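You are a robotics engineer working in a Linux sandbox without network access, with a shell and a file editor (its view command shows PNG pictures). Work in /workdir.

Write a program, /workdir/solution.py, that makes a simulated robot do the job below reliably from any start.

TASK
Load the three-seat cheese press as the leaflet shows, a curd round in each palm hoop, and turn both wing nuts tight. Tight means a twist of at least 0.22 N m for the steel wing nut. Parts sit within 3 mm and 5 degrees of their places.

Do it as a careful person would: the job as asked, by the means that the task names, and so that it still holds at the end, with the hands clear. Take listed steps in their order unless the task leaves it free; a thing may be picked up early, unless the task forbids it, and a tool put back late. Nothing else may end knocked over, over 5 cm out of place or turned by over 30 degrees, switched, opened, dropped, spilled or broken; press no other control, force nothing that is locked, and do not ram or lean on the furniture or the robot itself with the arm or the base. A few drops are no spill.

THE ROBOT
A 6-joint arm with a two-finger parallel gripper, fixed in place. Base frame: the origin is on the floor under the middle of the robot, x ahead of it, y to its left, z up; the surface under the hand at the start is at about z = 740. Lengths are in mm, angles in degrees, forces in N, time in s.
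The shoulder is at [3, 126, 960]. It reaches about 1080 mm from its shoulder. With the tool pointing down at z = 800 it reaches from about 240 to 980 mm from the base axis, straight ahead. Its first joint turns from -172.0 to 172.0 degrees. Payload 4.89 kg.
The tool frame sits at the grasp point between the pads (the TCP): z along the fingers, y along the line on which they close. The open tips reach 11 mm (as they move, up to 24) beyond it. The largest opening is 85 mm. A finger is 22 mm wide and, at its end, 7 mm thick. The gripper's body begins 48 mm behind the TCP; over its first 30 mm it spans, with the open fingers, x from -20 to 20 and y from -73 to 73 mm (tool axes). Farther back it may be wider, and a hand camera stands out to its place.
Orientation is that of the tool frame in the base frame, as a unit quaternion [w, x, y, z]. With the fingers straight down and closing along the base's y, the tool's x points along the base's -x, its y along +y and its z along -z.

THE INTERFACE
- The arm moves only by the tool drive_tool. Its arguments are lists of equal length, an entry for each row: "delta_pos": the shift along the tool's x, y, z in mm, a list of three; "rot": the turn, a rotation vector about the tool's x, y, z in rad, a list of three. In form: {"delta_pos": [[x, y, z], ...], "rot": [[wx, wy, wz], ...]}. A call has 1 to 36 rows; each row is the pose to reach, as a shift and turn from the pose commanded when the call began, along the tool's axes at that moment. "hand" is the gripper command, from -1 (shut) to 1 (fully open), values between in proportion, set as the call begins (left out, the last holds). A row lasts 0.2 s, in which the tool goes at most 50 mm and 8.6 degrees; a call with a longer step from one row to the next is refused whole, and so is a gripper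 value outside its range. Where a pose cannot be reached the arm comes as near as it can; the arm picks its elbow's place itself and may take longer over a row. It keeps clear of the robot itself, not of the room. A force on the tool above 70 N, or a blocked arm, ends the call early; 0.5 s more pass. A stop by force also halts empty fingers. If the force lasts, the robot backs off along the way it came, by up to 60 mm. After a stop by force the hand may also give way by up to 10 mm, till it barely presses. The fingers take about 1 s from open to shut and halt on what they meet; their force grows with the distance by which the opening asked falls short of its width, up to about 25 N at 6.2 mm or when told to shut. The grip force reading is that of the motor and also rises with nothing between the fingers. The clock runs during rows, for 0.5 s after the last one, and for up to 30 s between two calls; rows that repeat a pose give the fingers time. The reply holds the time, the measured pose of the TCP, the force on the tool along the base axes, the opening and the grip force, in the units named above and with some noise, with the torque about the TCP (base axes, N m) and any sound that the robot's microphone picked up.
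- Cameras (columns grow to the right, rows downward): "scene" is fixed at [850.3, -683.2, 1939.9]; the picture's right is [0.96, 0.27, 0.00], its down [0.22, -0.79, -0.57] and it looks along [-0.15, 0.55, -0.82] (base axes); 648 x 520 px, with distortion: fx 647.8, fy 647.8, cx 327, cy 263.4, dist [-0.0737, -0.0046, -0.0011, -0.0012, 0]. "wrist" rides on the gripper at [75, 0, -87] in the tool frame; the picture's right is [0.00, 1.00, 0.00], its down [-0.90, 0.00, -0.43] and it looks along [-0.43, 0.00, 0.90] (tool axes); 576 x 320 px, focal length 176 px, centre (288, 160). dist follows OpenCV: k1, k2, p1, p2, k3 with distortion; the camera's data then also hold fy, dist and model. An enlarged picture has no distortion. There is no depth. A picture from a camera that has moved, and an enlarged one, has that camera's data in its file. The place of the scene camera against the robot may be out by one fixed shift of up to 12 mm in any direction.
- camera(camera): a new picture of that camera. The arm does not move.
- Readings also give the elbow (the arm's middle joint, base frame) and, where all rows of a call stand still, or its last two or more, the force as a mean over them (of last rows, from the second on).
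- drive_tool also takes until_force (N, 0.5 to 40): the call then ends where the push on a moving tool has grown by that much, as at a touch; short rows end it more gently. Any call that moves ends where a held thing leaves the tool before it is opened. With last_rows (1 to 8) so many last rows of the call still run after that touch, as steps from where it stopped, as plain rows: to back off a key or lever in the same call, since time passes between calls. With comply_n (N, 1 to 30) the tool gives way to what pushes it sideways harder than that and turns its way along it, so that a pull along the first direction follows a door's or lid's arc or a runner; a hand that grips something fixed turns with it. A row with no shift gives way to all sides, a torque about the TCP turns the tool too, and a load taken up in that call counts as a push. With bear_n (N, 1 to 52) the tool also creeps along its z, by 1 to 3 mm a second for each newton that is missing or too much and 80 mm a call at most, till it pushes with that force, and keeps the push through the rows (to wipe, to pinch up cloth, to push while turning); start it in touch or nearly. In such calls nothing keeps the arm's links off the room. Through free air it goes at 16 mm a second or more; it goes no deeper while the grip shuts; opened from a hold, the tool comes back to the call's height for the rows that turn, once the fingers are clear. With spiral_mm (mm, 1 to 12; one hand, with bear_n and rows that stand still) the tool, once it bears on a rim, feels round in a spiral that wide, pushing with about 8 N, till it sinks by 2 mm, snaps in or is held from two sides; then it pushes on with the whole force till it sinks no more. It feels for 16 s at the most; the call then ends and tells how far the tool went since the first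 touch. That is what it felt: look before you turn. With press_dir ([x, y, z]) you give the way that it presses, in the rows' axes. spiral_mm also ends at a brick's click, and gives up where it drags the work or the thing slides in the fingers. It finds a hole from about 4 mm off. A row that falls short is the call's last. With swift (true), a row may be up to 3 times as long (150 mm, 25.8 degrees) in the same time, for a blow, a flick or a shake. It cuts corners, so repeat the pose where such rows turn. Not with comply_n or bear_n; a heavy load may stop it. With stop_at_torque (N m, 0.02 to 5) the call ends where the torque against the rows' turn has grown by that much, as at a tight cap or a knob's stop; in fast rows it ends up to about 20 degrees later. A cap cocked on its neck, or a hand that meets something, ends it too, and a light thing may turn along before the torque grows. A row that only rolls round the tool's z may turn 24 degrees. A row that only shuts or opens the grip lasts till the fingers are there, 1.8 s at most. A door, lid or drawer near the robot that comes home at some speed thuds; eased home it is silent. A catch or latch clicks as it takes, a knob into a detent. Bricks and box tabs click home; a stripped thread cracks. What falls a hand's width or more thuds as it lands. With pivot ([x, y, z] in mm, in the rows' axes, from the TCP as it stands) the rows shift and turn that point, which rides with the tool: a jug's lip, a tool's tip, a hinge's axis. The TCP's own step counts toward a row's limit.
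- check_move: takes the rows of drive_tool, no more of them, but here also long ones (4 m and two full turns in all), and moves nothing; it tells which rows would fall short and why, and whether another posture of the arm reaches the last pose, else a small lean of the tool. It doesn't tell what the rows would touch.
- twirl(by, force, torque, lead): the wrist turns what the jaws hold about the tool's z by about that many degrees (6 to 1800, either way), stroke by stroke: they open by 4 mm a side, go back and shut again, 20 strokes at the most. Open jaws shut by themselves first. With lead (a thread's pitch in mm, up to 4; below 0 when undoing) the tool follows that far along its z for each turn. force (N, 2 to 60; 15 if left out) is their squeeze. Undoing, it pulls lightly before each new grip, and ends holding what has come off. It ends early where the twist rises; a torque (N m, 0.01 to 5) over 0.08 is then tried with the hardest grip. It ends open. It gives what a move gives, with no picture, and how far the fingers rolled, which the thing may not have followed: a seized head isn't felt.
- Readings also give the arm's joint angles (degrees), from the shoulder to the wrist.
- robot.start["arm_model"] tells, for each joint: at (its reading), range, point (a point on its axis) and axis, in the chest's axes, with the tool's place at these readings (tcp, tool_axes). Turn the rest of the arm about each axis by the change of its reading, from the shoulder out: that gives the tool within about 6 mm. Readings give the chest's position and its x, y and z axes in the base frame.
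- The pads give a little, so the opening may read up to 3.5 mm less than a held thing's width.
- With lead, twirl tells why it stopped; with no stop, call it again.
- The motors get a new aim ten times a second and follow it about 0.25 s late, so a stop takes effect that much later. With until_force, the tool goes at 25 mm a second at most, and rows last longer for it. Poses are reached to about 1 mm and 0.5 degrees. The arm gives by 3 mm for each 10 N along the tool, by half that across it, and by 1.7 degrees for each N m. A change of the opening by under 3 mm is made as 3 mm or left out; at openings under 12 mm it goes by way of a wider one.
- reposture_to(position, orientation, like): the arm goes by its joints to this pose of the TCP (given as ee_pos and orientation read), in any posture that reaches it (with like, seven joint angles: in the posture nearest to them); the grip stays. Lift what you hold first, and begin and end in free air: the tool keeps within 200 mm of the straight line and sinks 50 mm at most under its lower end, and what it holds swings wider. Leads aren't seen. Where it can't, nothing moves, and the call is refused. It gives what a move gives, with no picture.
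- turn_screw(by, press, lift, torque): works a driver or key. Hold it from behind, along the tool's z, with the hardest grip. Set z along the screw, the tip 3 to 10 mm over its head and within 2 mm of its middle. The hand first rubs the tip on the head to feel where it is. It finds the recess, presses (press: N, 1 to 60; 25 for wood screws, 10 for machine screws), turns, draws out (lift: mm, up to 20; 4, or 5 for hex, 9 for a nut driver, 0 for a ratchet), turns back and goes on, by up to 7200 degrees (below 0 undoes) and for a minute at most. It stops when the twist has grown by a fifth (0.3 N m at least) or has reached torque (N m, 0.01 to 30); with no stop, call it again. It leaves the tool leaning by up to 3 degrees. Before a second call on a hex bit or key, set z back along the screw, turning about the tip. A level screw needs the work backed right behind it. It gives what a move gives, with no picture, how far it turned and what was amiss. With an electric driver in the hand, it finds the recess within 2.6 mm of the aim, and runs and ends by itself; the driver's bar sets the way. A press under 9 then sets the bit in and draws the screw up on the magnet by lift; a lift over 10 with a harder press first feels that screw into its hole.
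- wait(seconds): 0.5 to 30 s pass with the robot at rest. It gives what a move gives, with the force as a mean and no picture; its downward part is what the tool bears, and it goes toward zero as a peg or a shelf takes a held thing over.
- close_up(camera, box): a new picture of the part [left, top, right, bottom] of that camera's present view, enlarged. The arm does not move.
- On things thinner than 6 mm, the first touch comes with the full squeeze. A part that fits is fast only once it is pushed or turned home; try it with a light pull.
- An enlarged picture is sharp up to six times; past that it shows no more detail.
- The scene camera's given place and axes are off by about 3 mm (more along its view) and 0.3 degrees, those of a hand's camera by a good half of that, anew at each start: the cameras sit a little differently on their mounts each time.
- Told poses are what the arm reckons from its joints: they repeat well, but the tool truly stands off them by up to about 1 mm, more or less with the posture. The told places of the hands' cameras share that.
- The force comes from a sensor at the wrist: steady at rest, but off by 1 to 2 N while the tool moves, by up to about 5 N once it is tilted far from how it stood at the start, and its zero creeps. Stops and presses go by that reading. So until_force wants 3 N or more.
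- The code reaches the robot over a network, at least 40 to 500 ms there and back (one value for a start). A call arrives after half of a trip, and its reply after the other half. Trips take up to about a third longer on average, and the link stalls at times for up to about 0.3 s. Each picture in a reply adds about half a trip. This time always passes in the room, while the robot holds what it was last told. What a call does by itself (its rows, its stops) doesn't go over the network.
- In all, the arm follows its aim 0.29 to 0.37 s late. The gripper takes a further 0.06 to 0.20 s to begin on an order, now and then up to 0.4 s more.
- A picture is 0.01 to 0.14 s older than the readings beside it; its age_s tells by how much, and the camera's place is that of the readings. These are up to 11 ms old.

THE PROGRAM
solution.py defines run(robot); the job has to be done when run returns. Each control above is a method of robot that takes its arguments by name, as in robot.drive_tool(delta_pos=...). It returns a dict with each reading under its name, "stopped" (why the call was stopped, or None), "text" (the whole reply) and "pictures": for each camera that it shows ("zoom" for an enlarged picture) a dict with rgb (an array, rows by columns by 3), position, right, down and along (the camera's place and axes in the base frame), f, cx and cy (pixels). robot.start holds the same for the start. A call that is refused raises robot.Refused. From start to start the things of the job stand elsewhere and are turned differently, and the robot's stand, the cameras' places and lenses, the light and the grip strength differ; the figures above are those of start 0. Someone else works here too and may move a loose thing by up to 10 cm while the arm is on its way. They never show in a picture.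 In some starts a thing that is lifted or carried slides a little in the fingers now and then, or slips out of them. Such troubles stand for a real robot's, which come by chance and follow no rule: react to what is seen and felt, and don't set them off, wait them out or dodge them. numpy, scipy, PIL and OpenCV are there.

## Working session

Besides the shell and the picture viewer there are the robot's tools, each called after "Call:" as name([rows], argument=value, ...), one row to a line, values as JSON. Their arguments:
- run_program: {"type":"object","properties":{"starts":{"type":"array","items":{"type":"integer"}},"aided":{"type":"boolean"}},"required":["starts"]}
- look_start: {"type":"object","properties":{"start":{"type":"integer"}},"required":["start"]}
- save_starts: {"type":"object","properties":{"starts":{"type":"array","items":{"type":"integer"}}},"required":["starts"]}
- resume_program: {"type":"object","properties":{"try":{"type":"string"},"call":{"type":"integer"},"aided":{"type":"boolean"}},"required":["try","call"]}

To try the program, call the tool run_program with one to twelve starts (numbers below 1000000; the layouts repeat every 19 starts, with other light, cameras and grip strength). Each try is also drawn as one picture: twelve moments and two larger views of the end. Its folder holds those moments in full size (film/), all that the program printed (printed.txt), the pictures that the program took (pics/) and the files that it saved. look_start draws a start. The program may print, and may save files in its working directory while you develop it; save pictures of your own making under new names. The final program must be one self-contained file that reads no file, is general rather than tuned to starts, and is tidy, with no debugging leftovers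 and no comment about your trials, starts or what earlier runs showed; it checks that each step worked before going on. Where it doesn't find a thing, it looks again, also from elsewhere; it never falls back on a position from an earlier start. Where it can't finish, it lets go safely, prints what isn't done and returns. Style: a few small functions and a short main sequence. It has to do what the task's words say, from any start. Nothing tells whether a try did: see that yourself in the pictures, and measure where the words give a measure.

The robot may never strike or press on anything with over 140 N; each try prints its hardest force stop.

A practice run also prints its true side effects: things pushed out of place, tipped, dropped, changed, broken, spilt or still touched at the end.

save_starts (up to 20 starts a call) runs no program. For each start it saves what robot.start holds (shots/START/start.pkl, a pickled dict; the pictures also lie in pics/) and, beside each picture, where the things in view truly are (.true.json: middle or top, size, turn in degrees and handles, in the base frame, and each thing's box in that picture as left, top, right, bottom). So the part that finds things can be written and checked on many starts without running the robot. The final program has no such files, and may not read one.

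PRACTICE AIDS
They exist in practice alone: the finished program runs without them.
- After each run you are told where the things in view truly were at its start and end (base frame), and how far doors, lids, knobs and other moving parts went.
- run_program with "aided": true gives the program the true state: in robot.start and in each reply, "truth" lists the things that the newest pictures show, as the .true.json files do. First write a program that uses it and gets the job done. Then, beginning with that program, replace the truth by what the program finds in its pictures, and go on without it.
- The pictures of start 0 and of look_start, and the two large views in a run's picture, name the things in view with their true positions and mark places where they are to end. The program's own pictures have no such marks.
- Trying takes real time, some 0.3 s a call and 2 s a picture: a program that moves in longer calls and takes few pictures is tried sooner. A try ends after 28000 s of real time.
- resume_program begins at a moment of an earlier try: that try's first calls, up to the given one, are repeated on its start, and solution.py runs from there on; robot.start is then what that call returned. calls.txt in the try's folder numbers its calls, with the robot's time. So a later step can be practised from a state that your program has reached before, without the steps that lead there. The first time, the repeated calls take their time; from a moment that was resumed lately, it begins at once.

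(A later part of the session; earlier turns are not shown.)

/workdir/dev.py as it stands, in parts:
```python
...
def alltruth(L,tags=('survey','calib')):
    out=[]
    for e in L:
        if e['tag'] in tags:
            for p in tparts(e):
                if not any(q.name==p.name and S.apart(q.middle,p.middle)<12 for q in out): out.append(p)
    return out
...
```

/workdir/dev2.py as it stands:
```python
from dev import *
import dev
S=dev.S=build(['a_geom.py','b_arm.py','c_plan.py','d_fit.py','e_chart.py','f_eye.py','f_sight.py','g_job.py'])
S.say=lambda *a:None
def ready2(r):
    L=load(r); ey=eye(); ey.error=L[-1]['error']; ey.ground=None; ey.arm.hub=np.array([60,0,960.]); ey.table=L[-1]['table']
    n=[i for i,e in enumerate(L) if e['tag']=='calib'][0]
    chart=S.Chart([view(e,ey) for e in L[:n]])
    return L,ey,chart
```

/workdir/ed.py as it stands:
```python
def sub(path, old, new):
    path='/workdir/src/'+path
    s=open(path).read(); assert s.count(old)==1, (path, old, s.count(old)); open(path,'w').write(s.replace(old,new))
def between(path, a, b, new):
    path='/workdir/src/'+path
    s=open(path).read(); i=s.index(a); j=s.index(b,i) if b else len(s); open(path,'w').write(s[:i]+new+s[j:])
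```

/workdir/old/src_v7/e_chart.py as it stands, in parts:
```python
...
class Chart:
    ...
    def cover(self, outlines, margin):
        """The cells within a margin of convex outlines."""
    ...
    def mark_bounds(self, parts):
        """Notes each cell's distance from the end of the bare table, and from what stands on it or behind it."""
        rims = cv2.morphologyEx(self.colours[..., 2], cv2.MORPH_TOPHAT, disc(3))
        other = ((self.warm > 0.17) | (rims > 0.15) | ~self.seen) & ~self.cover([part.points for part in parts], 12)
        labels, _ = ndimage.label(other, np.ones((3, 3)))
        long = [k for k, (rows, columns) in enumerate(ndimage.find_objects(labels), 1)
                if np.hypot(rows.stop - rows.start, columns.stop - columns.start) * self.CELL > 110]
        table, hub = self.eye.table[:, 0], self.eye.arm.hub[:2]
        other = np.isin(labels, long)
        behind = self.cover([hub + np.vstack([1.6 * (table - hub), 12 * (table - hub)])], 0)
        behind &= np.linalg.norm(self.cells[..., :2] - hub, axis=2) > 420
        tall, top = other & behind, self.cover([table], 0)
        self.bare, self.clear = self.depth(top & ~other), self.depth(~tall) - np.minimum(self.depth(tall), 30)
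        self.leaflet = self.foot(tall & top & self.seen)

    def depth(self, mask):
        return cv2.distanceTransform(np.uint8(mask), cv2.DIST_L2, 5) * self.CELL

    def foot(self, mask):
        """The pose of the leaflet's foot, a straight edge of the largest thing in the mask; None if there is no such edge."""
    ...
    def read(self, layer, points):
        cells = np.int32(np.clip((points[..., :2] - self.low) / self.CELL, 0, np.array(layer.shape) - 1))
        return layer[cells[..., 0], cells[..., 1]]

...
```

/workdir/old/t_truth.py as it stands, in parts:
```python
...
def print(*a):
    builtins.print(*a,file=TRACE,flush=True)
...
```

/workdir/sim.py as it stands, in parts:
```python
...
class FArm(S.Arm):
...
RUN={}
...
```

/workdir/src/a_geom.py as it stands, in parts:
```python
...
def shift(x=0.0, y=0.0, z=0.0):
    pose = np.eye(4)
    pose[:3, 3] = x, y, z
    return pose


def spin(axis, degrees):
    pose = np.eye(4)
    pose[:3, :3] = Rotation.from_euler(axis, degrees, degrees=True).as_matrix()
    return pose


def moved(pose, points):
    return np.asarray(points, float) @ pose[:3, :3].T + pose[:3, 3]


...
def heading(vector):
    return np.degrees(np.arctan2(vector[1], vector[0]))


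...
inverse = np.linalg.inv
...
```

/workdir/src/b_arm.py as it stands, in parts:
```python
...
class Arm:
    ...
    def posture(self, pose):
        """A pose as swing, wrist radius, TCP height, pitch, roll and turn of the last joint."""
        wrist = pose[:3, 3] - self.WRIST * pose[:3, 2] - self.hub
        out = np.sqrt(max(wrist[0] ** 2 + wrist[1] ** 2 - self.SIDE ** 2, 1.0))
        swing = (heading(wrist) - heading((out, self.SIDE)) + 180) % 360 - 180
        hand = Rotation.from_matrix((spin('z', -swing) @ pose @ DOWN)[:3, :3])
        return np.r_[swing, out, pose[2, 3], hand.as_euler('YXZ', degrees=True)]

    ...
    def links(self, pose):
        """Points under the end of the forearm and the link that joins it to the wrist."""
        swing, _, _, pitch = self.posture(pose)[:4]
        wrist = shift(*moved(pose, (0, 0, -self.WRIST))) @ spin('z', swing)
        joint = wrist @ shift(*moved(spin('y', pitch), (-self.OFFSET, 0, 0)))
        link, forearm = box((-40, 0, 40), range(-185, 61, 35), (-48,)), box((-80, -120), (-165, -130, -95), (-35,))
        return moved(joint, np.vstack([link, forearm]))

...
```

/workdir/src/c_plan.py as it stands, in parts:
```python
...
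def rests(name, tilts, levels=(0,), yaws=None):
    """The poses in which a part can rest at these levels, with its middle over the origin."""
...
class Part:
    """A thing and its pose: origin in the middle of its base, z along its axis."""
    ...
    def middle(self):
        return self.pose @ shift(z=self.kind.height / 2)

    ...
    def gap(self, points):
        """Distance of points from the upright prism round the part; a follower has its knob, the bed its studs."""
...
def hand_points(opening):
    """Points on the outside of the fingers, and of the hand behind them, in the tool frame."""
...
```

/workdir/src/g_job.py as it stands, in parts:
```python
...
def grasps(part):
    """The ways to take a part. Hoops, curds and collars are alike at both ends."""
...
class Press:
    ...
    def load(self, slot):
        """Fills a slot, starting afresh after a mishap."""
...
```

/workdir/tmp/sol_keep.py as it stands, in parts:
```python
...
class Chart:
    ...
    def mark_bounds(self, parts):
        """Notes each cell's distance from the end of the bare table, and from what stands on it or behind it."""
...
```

```bash
cd /workdir && cat runs/033_start64/printed.txt | head -40; grep -n "51[0-9]\.[0-9]" runs/033_start64/calls.txt | cut -c1-260 | head; ls runs/033_start64/film; sed -n 1,30p sim.py
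```

```text
Trying again: stopped in row 14: the arm was blocked; the commanded pose is now the measured one
The press is loaded and both nuts are tight.
238:238 511.6 s drive_tool
239:239 514.9 s drive_tool
240:240 516.4 s drive_tool
241:241 518.1 s drive_tool
00_0s.png
01_62s.png
02_94s.png
03_136s.png
04_197s.png
05_285s.png
06_357s.png
07_498s.png
08_691s.png
09_905s.png
10_1007s.png
11_1145s.png
from dev2 import *
import sys,copy,collections,builtins
from t27 import layout
S.trace=lambda *a:None; S.TAG=['']; S.print=lambda *a:None
EV=[]; OLD=False
class FArm(S.Arm):
    def __init__(s): s.hub=np.array([60,0,960.]); s.held=None; s.opening=85; s.reply={'grip_force':30,'wrist_torque':[0,0,0]}; s.want=17
    def drive(s,poses,**o):
        if 'hand' in o: s.opening=(o['hand']+1)*42.5
        bad=[p for p in poses if not s.reaches(p,-6)]
        if bad: EV.append(('short',s.step,np.round(s.posture(bad[0])).tolist()))
        if not (o.keys()-{'hand'}) and len(poses)>7:
            part,hold=s.held or (None,None)
            r=s.bench.room(poses[3:-4],s.opening,part,hold)
            if r.min()<3: EV.append(('route',s.step,round(r.min()),int(r.argmin())+3,len(poses),bool(part)))
        s.pose=poses[-1]; return False
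    def lower(s,pose,slow,force=4): s.pose=S.at_height(pose,max(pose[2,3],min(slow))); return False
    def grip(s,op): s.opening=op if op>s.opening else s.want
class FBench(S.Bench):
    def __init__(s,arm,chart,parts): s.arm,s.chart,s.parts=arm,chart,parts; arm.bench=s
    def look(s,part,reach):
        t=S.tilt_of(part.pose); rest=0 if t<40 else min(part.kind.tilts,key=lambda a:abs(a-t))
        if abs(t-rest)>1 and not getattr(part,'fixed',0):
            part.pose=S.shift(*part.middle[:2,3])@S.rests(part.name,(rest,),yaws=[S.heading(part.pose[:,0] if part.kind.half[0] or not rest else np.cross((0,0,1),part.pose[:3,2]))])[0]
        return True
    def shows(s,p): return True
    def look_in_hand(s): pass
    def look_at_bed(s,r): return True
    def seated(s,n,p): return p
class FHand(S.Hand):
```

View /workdir/runs/033_start64/film.png

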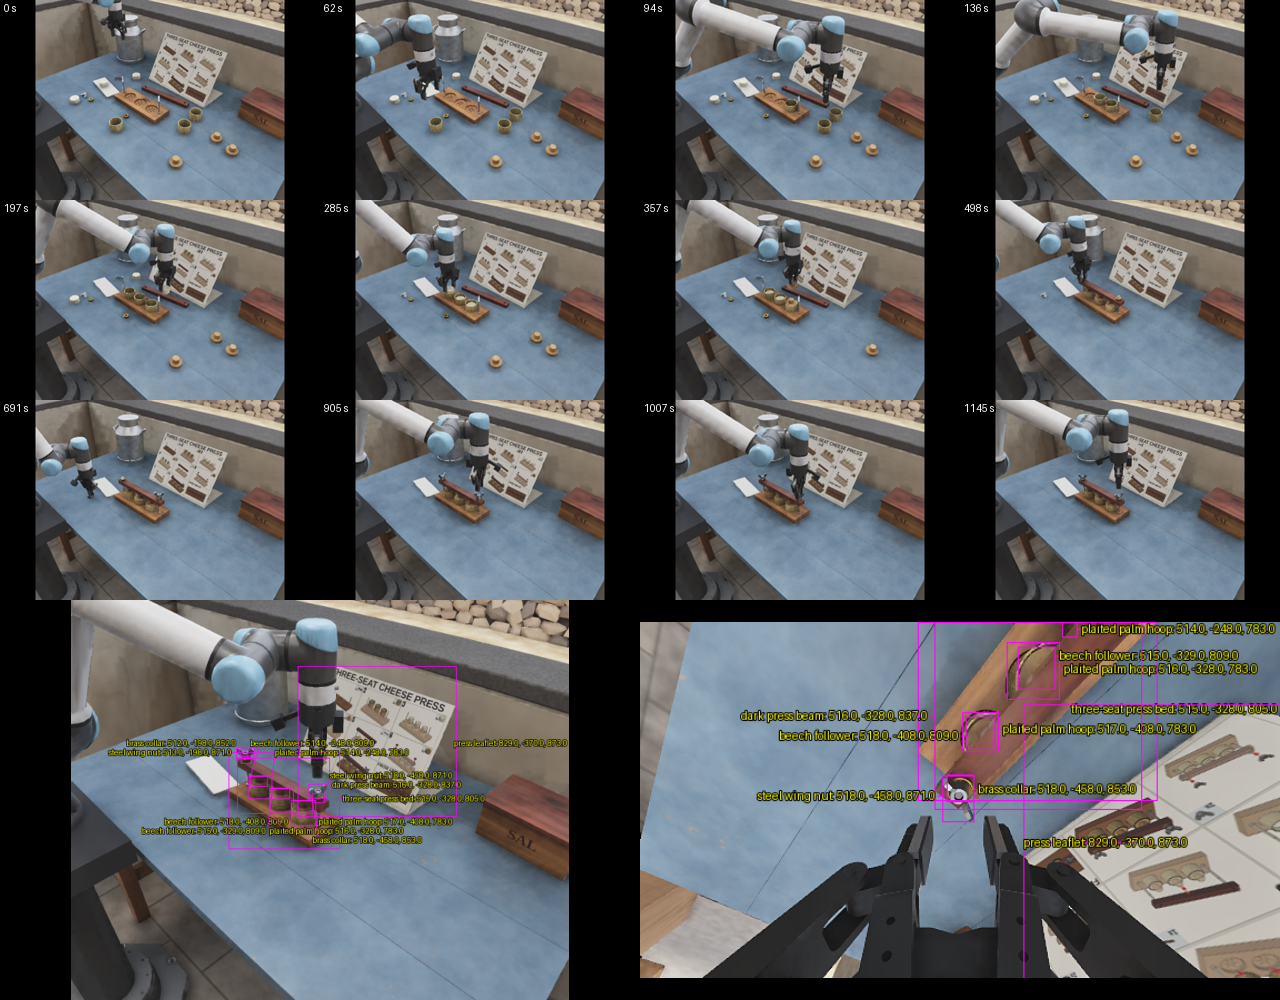

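```bash
cd /workdir && cat dev2.py | head -40; python - <<'E'
import pickle,numpy as np
np.set_printoptions(suppress=True,precision=1)
s=pickle.load(open('shots/7/start.pkl','rb'))
m=s['arm_model']
for k in m: print(k, np.array(m[k]).tolist() if not isinstance(m[k],str) else m[k])
L=pickle.load(open('runs/033_start64/log.pkl','rb'))
for t in L[78]['truth']: print({k:t[k] for k in t if k in('name','centre','yaw','tilt','size')})
E
```

```text
from dev import *
import dev
S=dev.S=build(['a_geom.py','b_arm.py','c_plan.py','d_fit.py','e_chart.py','f_eye.py','f_sight.py','g_job.py'])
S.say=lambda *a:None
def ready2(r):
    L=load(r); ey=eye(); ey.error=L[-1]['error']; ey.ground=None; ey.arm.hub=np.array([60,0,960.]); ey.table=L[-1]['table']
    n=[i for i,e in enumerate(L) if e['tag']=='calib'][0]
    chart=S.Chart([view(e,ey) for e in L[:n]])
    return L,ey,chart
at [-57.63, 5.91, 0.0, 95.03, 100.96, 90.0, -57.61]
range [[-170.0, 170.0], [-95.0, 112.0], [0.0, 0.0], [2.0, 164.0], [-66.0, 273.0], [-170.0, 170.0], [-175.0, 175.0]]
point [[60.0, 0.0, 0.0], [176.6, 73.9, 0.0], [176.6, 73.9, 0.0], [89.3, -33.2, 422.7], [295.4, -358.3, 348.3], [402.6, -290.3, 348.3], [456.2, -374.8, 248.4]]
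axis [[0.0, 0.0, 1.0], [0.8446, 0.5353, 0.0], [0.0, 0.0, 0.0], [0.8446, 0.5353, 0.0], [-0.8446, -0.5353, 0.0], [-0.5353, 0.8446, -0.0003], [0.0002, -0.0002, -1.0]]
slides [False, False, False, False, False, False, False]
tcp [456.2, -374.8, 106.3]
tool_axes [[-1.0, 0.0005, -0.0002], [0.0005, 1.0, -0.0002], [0.0002, -0.0002, -1.0]]
{'name': 'three-seat press bed', 'centre': [514.0, -328.0, 805.0], 'size': [304.0, 110.0, 130.0], 'yaw': -89.0, 'tilt': 0}
{'name': 'plaited palm hoop', 'centre': [516.0, -408.0, 783.0], 'size': [59.0, 59.0, 44.0], 'yaw': 118.0, 'tilt': 0}
{'name': 'fresh curd round', 'centre': [517.0, -408.0, 776.0], 'size': [50.0, 50.0, 30.0], 'yaw': 144.0, 'tilt': 0}
{'name': 'beech follower', 'centre': [516.0, -408.0, 809.0], 'size': [51.0, 51.0, 36.0], 'yaw': 52.0, 'tilt': 0}
{'name': 'plaited palm hoop', 'centre': [512.0, -248.0, 783.0], 'size': [59.0, 59.0, 44.0], 'yaw': 128.0, 'tilt': 0}
{'name': 'fresh curd round', 'centre': [514.0, -328.0, 776.0], 'size': [50.0, 50.0, 30.0], 'yaw': -63.0, 'tilt': 0}
{'name': 'beech follower', 'centre': [513.0, -248.0, 809.0], 'size': [51.0, 51.0, 36.0], 'yaw': 168.0, 'tilt': 0}
{'name': 'plaited palm hoop', 'centre': [514.0, -329.0, 783.0], 'size': [59.0, 59.0, 44.0], 'yaw': 122.0, 'tilt': 0}
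{'name': 'fresh curd round', 'centre': [512.0, -248.0, 776.0], 'size': [50.0, 50.0, 30.0], 'yaw': 175.0, 'tilt': 0}
{'name': 'beech follower', 'centre': [514.0, -329.0, 809.0], 'size': [51.0, 51.0, 36.0], 'yaw': -166.0, 'tilt': 0}
{'name': 'dark press beam', 'centre': [514.0, -328.0, 837.0], 'size': [300.0, 32.0, 20.0], 'yaw': -89.0, 'tilt': 0}
{'name': 'brass collar', 'centre': [517.0, -458.0, 853.0], 'size': [26.0, 26.0, 12.0], 'yaw': 52.0, 'tilt': 0}
{'name': 'brass collar', 'centre': [511.0, -199.0, 853.0], 'size': [26.0, 26.0, 12.0], 'yaw': 117.0, 'tilt': 0}
{'name': 'steel wing nut', 'centre': [357.0, -28.0, 747.0], 'size': [46.0, 20.0, 25.0], 'yaw': -82.0, 'tilt': 103}
{'name': 'steel wing nut', 'centre': [608.0, -16.0, 747.0], 'size': [46.0, 20.0, 25.0], 'yaw': 135.0, 'tilt': 103}
{'name': 'white draining board', 'centre': [493.0, -45.0, 745.0], 'size': [210.0, 80.0, 10.0], 'yaw': -101.0, 'tilt': 0}
```

```bash
cd /workdir && cat > t31.py <<'E'
from dev2 import *
np.set_printoptions(suppress=True,precision=1,linewidth=170)
from sim import FArm
E
sed -n 30,80p sim.py; cat t27.py
```

```text
class FHand(S.Hand):
    def skim(s,*a): pass
    def take(s,way,op):
        s.arm.want=way.width; r=s.bench.room([way.pose],op,way.part)[0]
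        if r<1: EV.append(('grasp',way.part.name,round(r),round(way.slant),np.round(way.pose[:2,3]).tolist()))
        super().take(way,op); s.arm.want=17
class FPress(S.Press):
    def insert(s,slot,turn):
        r=s.bench.room([s.goal(slot,turn)],s.arm.opening+16,s.arm.held[0])[0]
        if r<1: EV.append(('goal',slot.name,round(r)))
        super().insert(slot,turn)
def flat(p): q=np.vstack([p.points,p.shell]); return np.c_[q[:,:2],np.full(len(q),741)]
def scramble(P,chart,rng):
    edge=lambda p:chart.read(chart.bare,flat(p)).min()
    out=[]
    for p in sorted(P,key=lambda p:-p.kind.half[0]*(p.kind.half[1]>0)-p.kind.half[1]):
        big=p.kind.half[1]>0; need=min(edge(p),60)
        for k in range(3000):
            G=[o for o in P if (o.name in ('hoop','follower'))==(p.name in ('hoop','follower'))]; src=p if big else P[rng.integers(len(P))] if OLD else G[rng.integers(len(G))]
            xy=src.middle[:2,3]+rng.uniform(-1,1,2)*(70 if p.name=='bed' else 120)
            yaw=rng.uniform(0,360) if not big or p.name=='bed' and rng.random()<.5 else S.heading(p.pose[:,0])+rng.normal()*8
            q=S.Part(p.name,S.shift(*xy)@S.rests(p.name,p.kind.tilts[:1],yaws=[yaw])[0])
            r=np.hypot(xy[0]-60,xy[1])
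            if 260<r<1030 and edge(q)>=need and all(min(o.gap(flat(q)).min(),q.gap(flat(o)).min())>15 for o in out): out.append(q); break
        else: return None
    return out
RUN={}
for r in sorted(glob.glob('runs/02[589]_*')+glob.glob('runs/03[02]_*')): RUN[int(r.split('start')[1])%19]=r
def setup(k):
    L,ey,chart=ready2(RUN[k]); P=alltruth(L); chart.mark_bounds(P); return L,chart,P
def trial(L,chart,P,seed):
    rng=np.random.default_rng(seed); Q=scramble(P,chart,rng)
    if Q is None: return None
    arm=FArm(); arm.pose=[e for e in L if e['tag']=='calib'][-1]['pose']; arm.pose=S.shift(*Q[0].pose[:2,3],S.CRUISE)@S.attitude(arm.bearing(Q[0].pose)+120)
    b=FBench(arm,chart,Q); pr=FPress(b); pr.hand=FHand(b); EV.clear(); start=copy.deepcopy(Q)
    try:
        for slot in S.SLOTS: arm.step=slot.name; pr.load(slot)
        for slot in S.SLOTS[-2:]*2: arm.step='turn'; pr.stroke(slot,pr.run_down)
    except (S.Trouble,S.Mishap) as e: EV.append(('STOP',arm.step,str(e)))
    return start
if __name__=='__main__':
    for k in sorted(RUN)[int(sys.argv[1])::2]:
        L,chart,P=setup(k)
        for seed in range(int(sys.argv[2]),int(sys.argv[3])):
            t=time.time(); ok=trial(L,chart,P,seed*100+k)
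            builtins.print(k,seed,'none' if ok is None else EV,flush=True)
from dev2 import *
import json,glob
NAMES={'bed':'bed','hoop':'hoop','curd':'curd','follower':'follower','beam':'beam','collar':'collar','nut':'nut','board':'board'}
def layout(k):
    things={}
    out=[]
    for s in (k,k+19,k+38):
        for f in glob.glob(f'shots/{s}/pics/*.true.json'):
            d=json.load(open(f))
            for t in (d if isinstance(d,list) else d['things']):
                n=[v for v in NAMES if v in t['name']]
                if not n: continue
                n=n[0]
                if any(p.name==n and np.hypot(*(p.middle[:2,3]-t['centre'][:2]))<12 for p in out): continue
                if n=='nut': pose=S.shift(*t['centre'][:2])@S.rests('nut',(103,),yaws=[t['yaw']])[0]
                else: pose=S.shift(*t['centre'][:2],t['foot_top_z'][0] if t['tilt']<5 else 742)@S.spin('z',t['yaw'])
                out.append(S.Part(n,pose))
    return out
if __name__=='__main__':
    rows=[]
    for k in range(19):
        P=layout(k)
        for i,a in enumerate(P):
            for b in P[:i]:
                fl=lambda p:np.c_[np.vstack([p.points,p.shell])[:,:2],np.full(len(p.points)+len(p.shell),741)]
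                g=min(a.gap(fl(b)).min(),b.gap(fl(a)).min())
                if g<32 and {a.name,b.name}!={'curd','board'}: rows.append((round(g),k,a.name,b.name))
        print(k,len(P),end='; ')
    print(); print(sorted(rows))
```

```bash
cd /workdir && cat > t31.py <<'E'
from sim import *
np.set_printoptions(suppress=True,precision=1,linewidth=170)
L,ey,chart=ready2('runs/033_start64'); P=alltruth(L); chart.mark_bounds(P)
arm=FArm()
nut=S.Part('nut',S.shift(608,-16)@S.rests('nut',(103,),yaws=[135])[0])
print(nut.pose[:3,3])
bed=S.Part('bed',S.shift(514,-328,740)@S.spin('z',-89))
for w in S.grasps(nut):
    if 55<w.slant<60:
        p=S.shift(621.1,-5.2,781.4); p[:3,:3]=w.pose[:3,:3]
        po=arm.posture(p); print(w.pose[:3,3],w.slant,po)
        if abs(po[5]-37)<4:
            wrist=S.shift(*S.moved(p,(0,0,-242)))@S.spin('z',po[0]); joint=wrist@S.shift(*S.moved(S.spin('y',po[3]),(-100,0,0)))
            print('wrist',wrist[:3,3],'joint',joint[:3,3])
            for st in S.STUDS:
                q=S.moved(bed.pose,(st,0,129.3)); print('stud top',q,'in joint frame',S.moved(S.inverse(joint),q),'in wrist',S.moved(S.inverse(wrist),q),'tool',S.moved(S.inverse(p),q))
            print('gap',bed.gap(arm.links(p)).min(), bed.gap(arm.links(w.pose)).min(), arm.links(p)[:,2].min())
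E
python t31.py
```

```text
[599.4 -24.6 750.2]
[618.4  -5.6 765. ] 58.00000000000003 [ -1.5 678.8 781.4  34.5 -30.9  36.7]
wrist [742.1 115.8 952.5] joint [ 659.8  118.  1009.2]
stud top [ 511.7 -198.   869.3] in joint frame [-139.7 -319.8 -139.9] in wrist [-222.  -319.8  -83.2] tool [213.2 -59.   88.9]
stud top [ 516.3 -458.   869.3] in joint frame [-128.3 -579.5 -139.9] in wrist [-210.7 -579.5  -83.2] tool [ 341.  -246.   216.7]
gap 146.01395847259084 145.37839758419574 961.215473262027
[618.4  -5.6 765. ] 57.99999999999999 [  -1.5  678.8  781.4   34.5  -30.9 -143.3]
```

```bash
cd /workdir && cat >> t31.py <<'E'
            keepp=p.copy(); keepw=w.pose.copy()
from PIL import Image
import cv2
img=np.clip(np.exp(chart.colours[...,2]+0)[...,None]*np.dstack([np.exp(chart.colours[...,1]),np.ones_like(chart.warm),np.exp(chart.colours[...,0])])*90,0,255).astype(np.uint8)
img=np.ascontiguousarray(img)
cont=(chart.clear<=0).astype(np.uint8); cs,_=cv2.findContours(cont,cv2.RETR_LIST,cv2.CHAIN_APPROX_NONE)
K=3
img=cv2.resize(img,None,fx=K,fy=K,interpolation=cv2.INTER_LINEAR)
for c in cs: cv2.polylines(img,[c*K+1],True,(0,0,255),1)
f,b=S.hand_points(62)
pts=S.moved(keepp,np.vstack([f,b])); g=chart.gap(pts); print('chart gap',np.sort(g)[:5],pts[np.argsort(g)[:5]],np.vstack([f,b])[np.argsort(g)[:5]])
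for q in np.vstack([pts,arm.links(keepp)]):
    i,j=(q[:2]-chart.low)/3*K; cv2.circle(img,(int(j),int(i)),2,(0,255,0),-1)
i,j=((np.array([740,100])-chart.low)/3*K).astype(int)
img=img[max(i-400,0):i+400,max(j-500,0):j+400][::-1,::-1]
cv2.imwrite('tmp/m.png',img)
E
python t31.py; cat runs/033_start64/../../shots/7/pics/000_scene.true.json | python -c "
import json,sys
d=json.load(sys.stdin)
for t in (d if isinstance(d,list) else d['things']): print(t['name'],t['centre'],t['size'])"
```

```text
[599.4 -24.6 750.2]
[618.4  -5.6 765. ] 58.00000000000003 [ -1.5 678.8 781.4  34.5 -30.9  36.7]
wrist [742.1 115.8 952.5] joint [ 659.8  118.  1009.2]
stud top [ 511.7 -198.   869.3] in joint frame [-139.7 -319.8 -139.9] in wrist [-222.  -319.8  -83.2] tool [213.2 -59.   88.9]
stud top [ 516.3 -458.   869.3] in joint frame [-128.3 -579.5 -139.9] in wrist [-210.7 -579.5  -83.2] tool [ 341.  -246.   216.7]
gap 146.01395847259084 145.37839758419574 961.215473262027
[618.4  -5.6 765. ] 57.99999999999999 [  -1.5  678.8  781.4   34.5  -30.9 -143.3]
chart gap [-3.   3.   6.6  8.4  9. ] [[ 771.   188.6  948.5]
 [ 777.4  107.2  895.5]
 [ 788.6   86.3 1008.4]
 [ 809.9   96.   986.5]
 [ 759.6  133.3  889.6]] [[ -53.7   31.  -290. ]
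 [ -53.7  -31.  -215. ]
 [  31.   -53.7 -290. ]
 [  -0.   -62.  -290. ]
 [ -62.     0.  -215. ]]
three-seat press bed [514.0, -328.0, 805.0] [304.0, 110.0, 130.0]
plaited palm hoop [325.0, -369.0, 762.0] [59.0, 59.0, 44.0]
fresh curd round [493.0, -30.0, 765.0] [50.0, 50.0, 30.0]
beech follower [361.0, -699.0, 758.0] [51.0, 51.0, 36.0]
plaited palm hoop [636.0, -592.0, 762.0] [59.0, 59.0, 44.0]
fresh curd round [691.0, -95.0, 755.0] [50.0, 50.0, 30.0]
beech follower [565.0, -832.0, 758.0] [51.0, 51.0, 36.0]
plaited palm hoop [532.0, -604.0, 762.0] [59.0, 59.0, 44.0]
fresh curd round [293.0, -42.0, 755.0] [50.0, 50.0, 30.0]
beech follower [583.0, -746.0, 758.0] [51.0, 51.0, 36.0]
dark press beam [660.0, -363.0, 750.0] [300.0, 32.0, 20.0]
brass collar [407.0, -340.0, 746.0] [26.0, 26.0, 12.0]
brass collar [360.0, -94.0, 746.0] [26.0, 26.0, 12.0]
steel wing nut [357.0, -28.0, 747.0] [46.0, 20.0, 25.0]
steel wing nut [608.0, -16.0, 747.0] [46.0, 20.0, 25.0]
press leaflet [829.0, -370.0, 873.0] [420.0, 193.0, 265.0]
```

View /workdir/tmp/m.png

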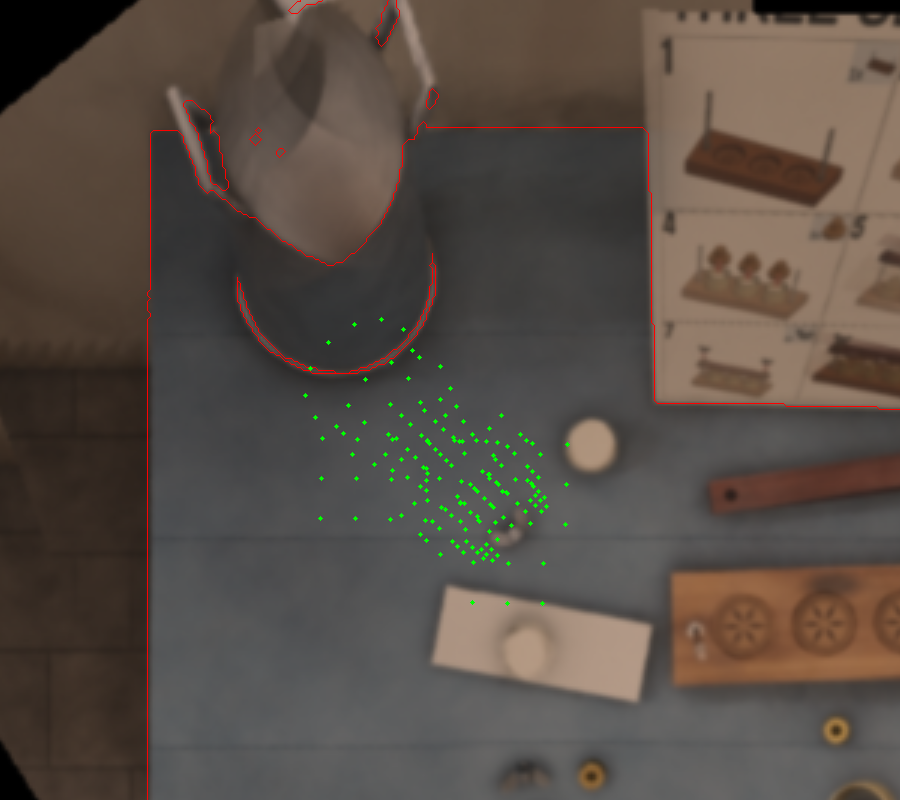

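```bash
cd /workdir && cp -r src old/src_v8 && python - <<'E'
from ed import *
sub('e_chart.py',"""        behind &= np.linalg.norm(self.cells[..., :2] - hub, axis=2) > 420
        tall, top = other & behind, self.cover([table], 0)
        self.bare, self.clear = self.depth(top & ~other), self.depth(~tall) - np.minimum(self.depth(tall), 30)
        self.leaflet = self.foot(tall & top & self.seen)
""","""        offsets = self.cells[..., :2] - hub
        radii, rays = np.linalg.norm(offsets, axis=2), np.int32(heading(offsets.T).T * 2 + 360)
        tall, top = other & behind & (radii > 420), self.cover([table], 0)
        self.leaflet = self.foot(tall & top & self.seen)
        # of a shiny thing, which mirrors the table, only the front rim may show
        beyond = radii - ndimage.minimum(np.where(tall, radii, np.inf), rays, range(721))[rays]
        tall |= (beyond > 0) & (beyond < 200)
        self.bare, self.clear = self.depth(top & ~other & ~tall), self.depth(~tall) - np.minimum(self.depth(tall), 30)
""")
E
cat > t32.py <<'E'
from sim import *
import cv2
tiles=[]
runs=sys.argv[1:] or [RUN[k] for k in sorted(RUN)]
for r in runs:
    L,ey,chart=ready2(r); P=alltruth(L); chart.mark_bounds(P)
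    img=np.clip(np.exp(chart.colours[...,2])[...,None]*np.dstack([np.exp(chart.colours[...,1]),np.ones_like(chart.warm),np.exp(chart.colours[...,0])])*110,0,255).astype(np.uint8)
    img=np.ascontiguousarray(img); img[~chart.seen]=0
    m=chart.clear<=0; img[m]=(img[m]*0.7+np.array([0,0,70])).astype(np.uint8)
    cs,_=cv2.findContours(m.astype(np.uint8),cv2.RETR_LIST,cv2.CHAIN_APPROX_NONE)
    for c in cs: cv2.polylines(img,[c],True,(0,0,255),1)
    near=min((chart.read(chart.clear,p.points).min(),p.name) for p in P)
    for p in P:
        i,j=(p.middle[:2,3]-chart.low)/3; cv2.circle(img,(int(j),int(i)),2,(0,255,0),-1)
    print(r,near,chart.leaflet is not None)
    t=ey.table[:,0]; lo=np.maximum((t.min(0)-100-chart.low)/3,0).astype(int); hi=((t.max(0)+100-chart.low)/3).astype(int)
    img=img[lo[0]:hi[0],lo[1]:hi[1]][::-1,::-1]; s=min(400/img.shape[1],330/img.shape[0]); img=cv2.resize(img,None,fx=s,fy=s,interpolation=cv2.INTER_AREA)
    T=np.zeros((330,400,3),np.uint8); T[:img.shape[0],:img.shape[1]]=img; cv2.putText(T,r.split('start')[1]+'/'+str(int(r.split('start')[1])%19),(3,15),0,.5,(0,255,255)); tiles.append(T)
while len(tiles)%5: tiles.append(tiles[0]*0)
cv2.imwrite('tmp/m.png',np.vstack([np.hstack(tiles[i:i+5]) for i in range(0,len(tiles),5)]))
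E
python t32.py
```

```text
runs/030_start38 (np.float32(13.181399), 'hoop') True
runs/030_start20 (np.float32(62.35349), 'follower') True
runs/030_start21 (np.float32(46.781395), 'curd') True
runs/032_start22 (np.float32(27.590698), 'collar') True
runs/030_start23 (np.float32(37.799995), 'hoop') True
runs/030_start62 (np.float32(65.36279), 'follower') True
runs/030_start25 (np.float32(24.0), 'curd') True
runs/030_start45 (np.float32(30.0), 'beam') True
runs/032_start46 (np.float32(19.772099), 'curd') True
runs/032_start28 (np.float32(43.744194), 'beam') True
runs/032_start29 (np.float32(54.59999), 'collar') True
runs/032_start30 (np.float32(38.962795), 'hoop') True
runs/032_start31 (np.float32(65.31629), 'beam') True
runs/032_start32 (np.float32(36.0), 'curd') True
runs/032_start33 (np.float32(32.372097), 'curd') True
runs/032_start34 (np.float32(32.3628), 'follower') True
runs/032_start35 (np.float32(52.725594), 'collar') True
runs/032_start36 (np.float32(79.1814), 'beam') True
runs/029_start18 (np.float32(27.0), 'hoop') True
```

View /workdir/tmp/m.png

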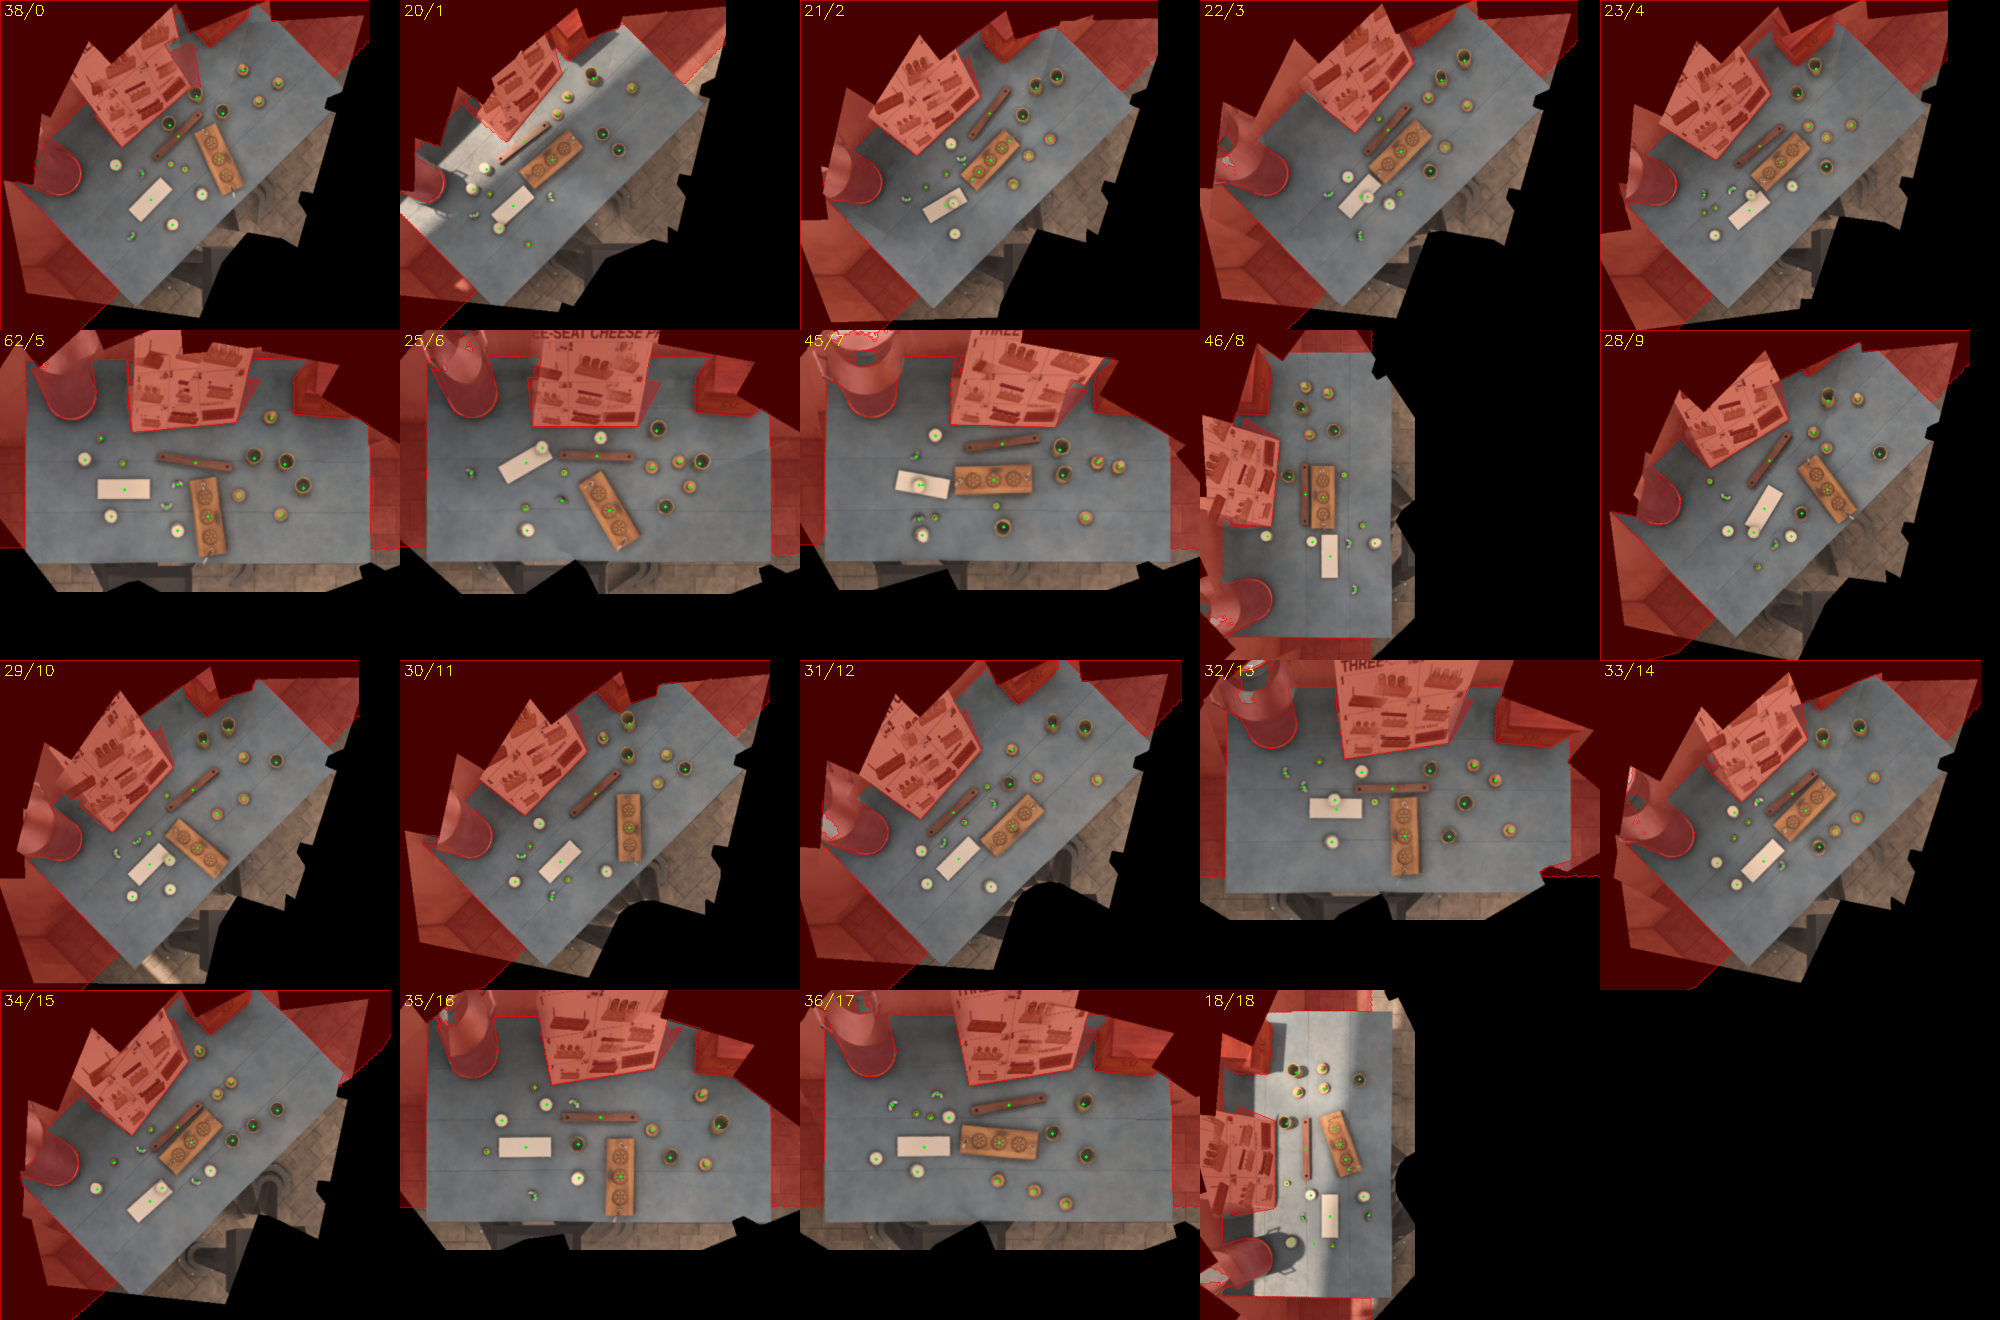

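```bash
cd /workdir && python t32.py $(ls -d runs/033_* runs/031_* runs/029_* | head -25) | awk '{print $1,$2,$3,$4}' | tr '\n' ';' | sed 's/np.float32//g;s/runs\///g'
```

```text
029_start10 ((56.990692), 'collar') True;029_start11 ((38.962795), 'hoop') True;029_start12 ((68.90699), 'beam') True;029_start13 ((35.3628), 'curd') True;029_start14 ((33.6), 'nut') True;029_start15 ((32.3628), 'follower') True;029_start16 ((51.544197), 'collar') True;029_start17 ((82.725586), 'beam') True;029_start18 ((27.0), 'hoop') True;029_start4 ((37.153496), 'hoop') True;029_start8 ((18.0), 'curd') True;029_start9 ((42.544197), 'beam') True;Traceback (most recent call last):
  File "/workdir/t32.py", line 6, in <module>
    L,ey,chart=ready2(r); P=alltruth(L); chart.mark_bounds(P)
               ~~~~~~^^^
  File "/workdir/dev2.py", line 6, in ready2
    L=load(r); ey=eye(); ey.error=L[-1]['error']; ey.ground=None; ey.arm.hub=np.array([60,0,960.]); ey.table=L[-1]['table']
  File "/workdir/ds.py", line 3, in load
    L=pickle.load(open(d+'/log.pkl','rb'))
                  ~~~~^^^^^^^^^^^^^^^^^^^
FileNotFoundError: [Errno 2] No such file or directory: 'runs/031_start27/log.pkl'
```

View /workdir/tmp/m.png

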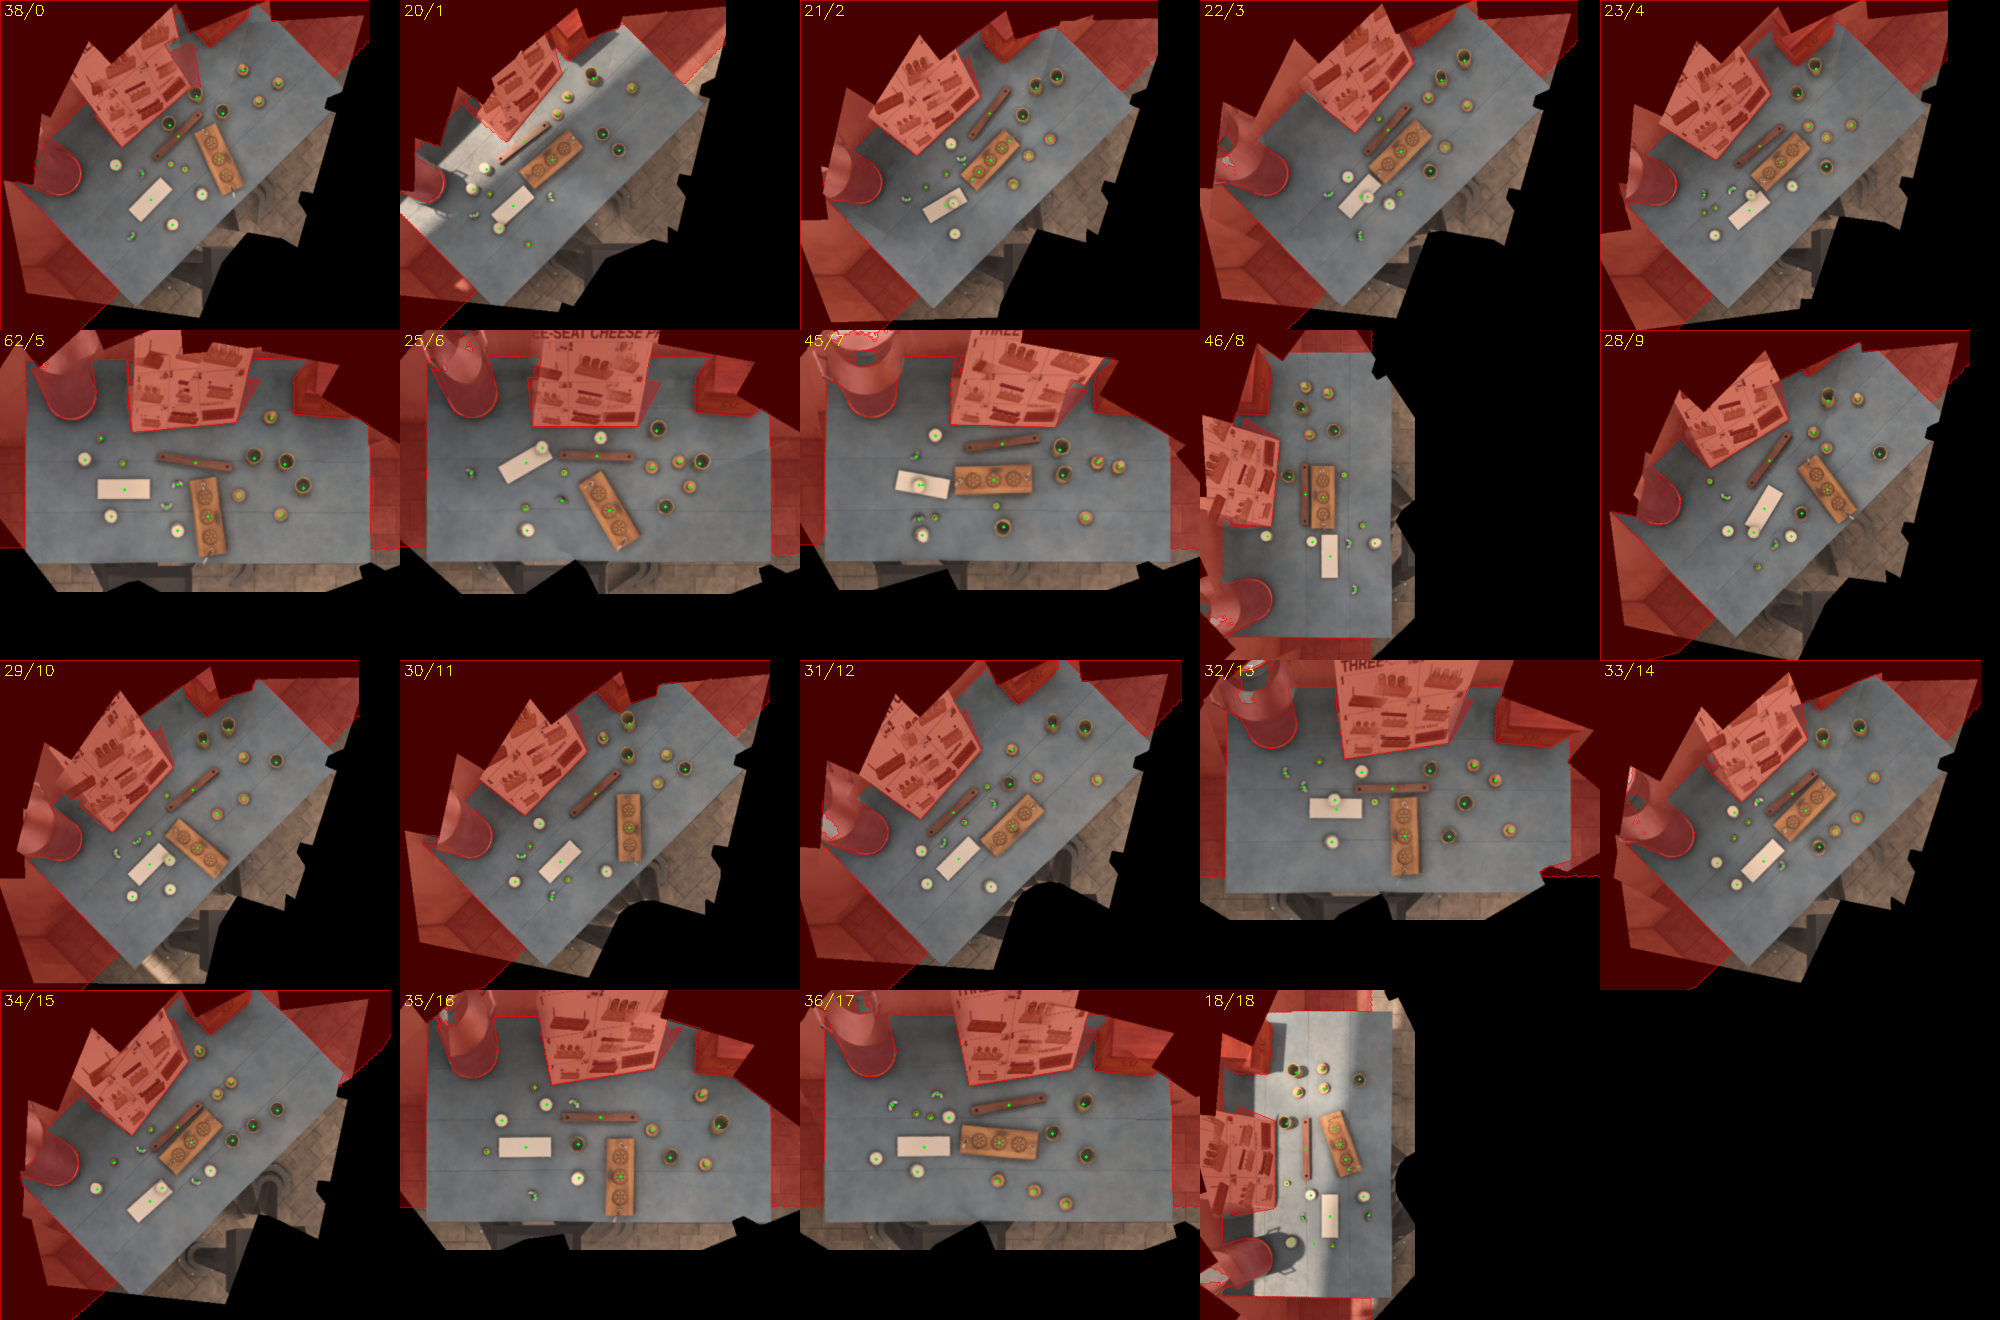

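```bash
cd /workdir && python t32.py $(ls -d runs/033_* runs/029_* | head -25) | awk '{print $1,$2,$3,$4}' | tr '\n' ';' | sed 's/np.float32//g;s/runs\///g'; cp tmp/m.png tmp/m2.png
```

```text
029_start10 ((56.990692), 'collar') True;029_start11 ((38.962795), 'hoop') True;029_start12 ((68.90699), 'beam') True;029_start13 ((35.3628), 'curd') True;029_start14 ((33.6), 'nut') True;029_start15 ((32.3628), 'follower') True;029_start16 ((51.544197), 'collar') True;029_start17 ((82.725586), 'beam') True;029_start18 ((27.0), 'hoop') True;029_start4 ((37.153496), 'hoop') True;029_start8 ((18.0), 'curd') True;029_start9 ((42.544197), 'beam') True;033_start37 ((27.0), 'hoop') True;033_start39 ((56.990692), 'follower') True;033_start40 ((48.59069), 'curd') True;033_start41 ((28.172098), 'collar') True;033_start42 ((35.9535), 'hoop') True;033_start44 ((21.0), 'curd') True;033_start57 ((10.7907), 'hoop') True;033_start64 ((33.0), 'beam') True;033_start66 ((46.134895), 'beam') True;033_start68 ((39.544197), 'hoop') True;033_start70 ((36.5907), 'curd') True;033_start72 ((32.3628), 'follower') True;
```

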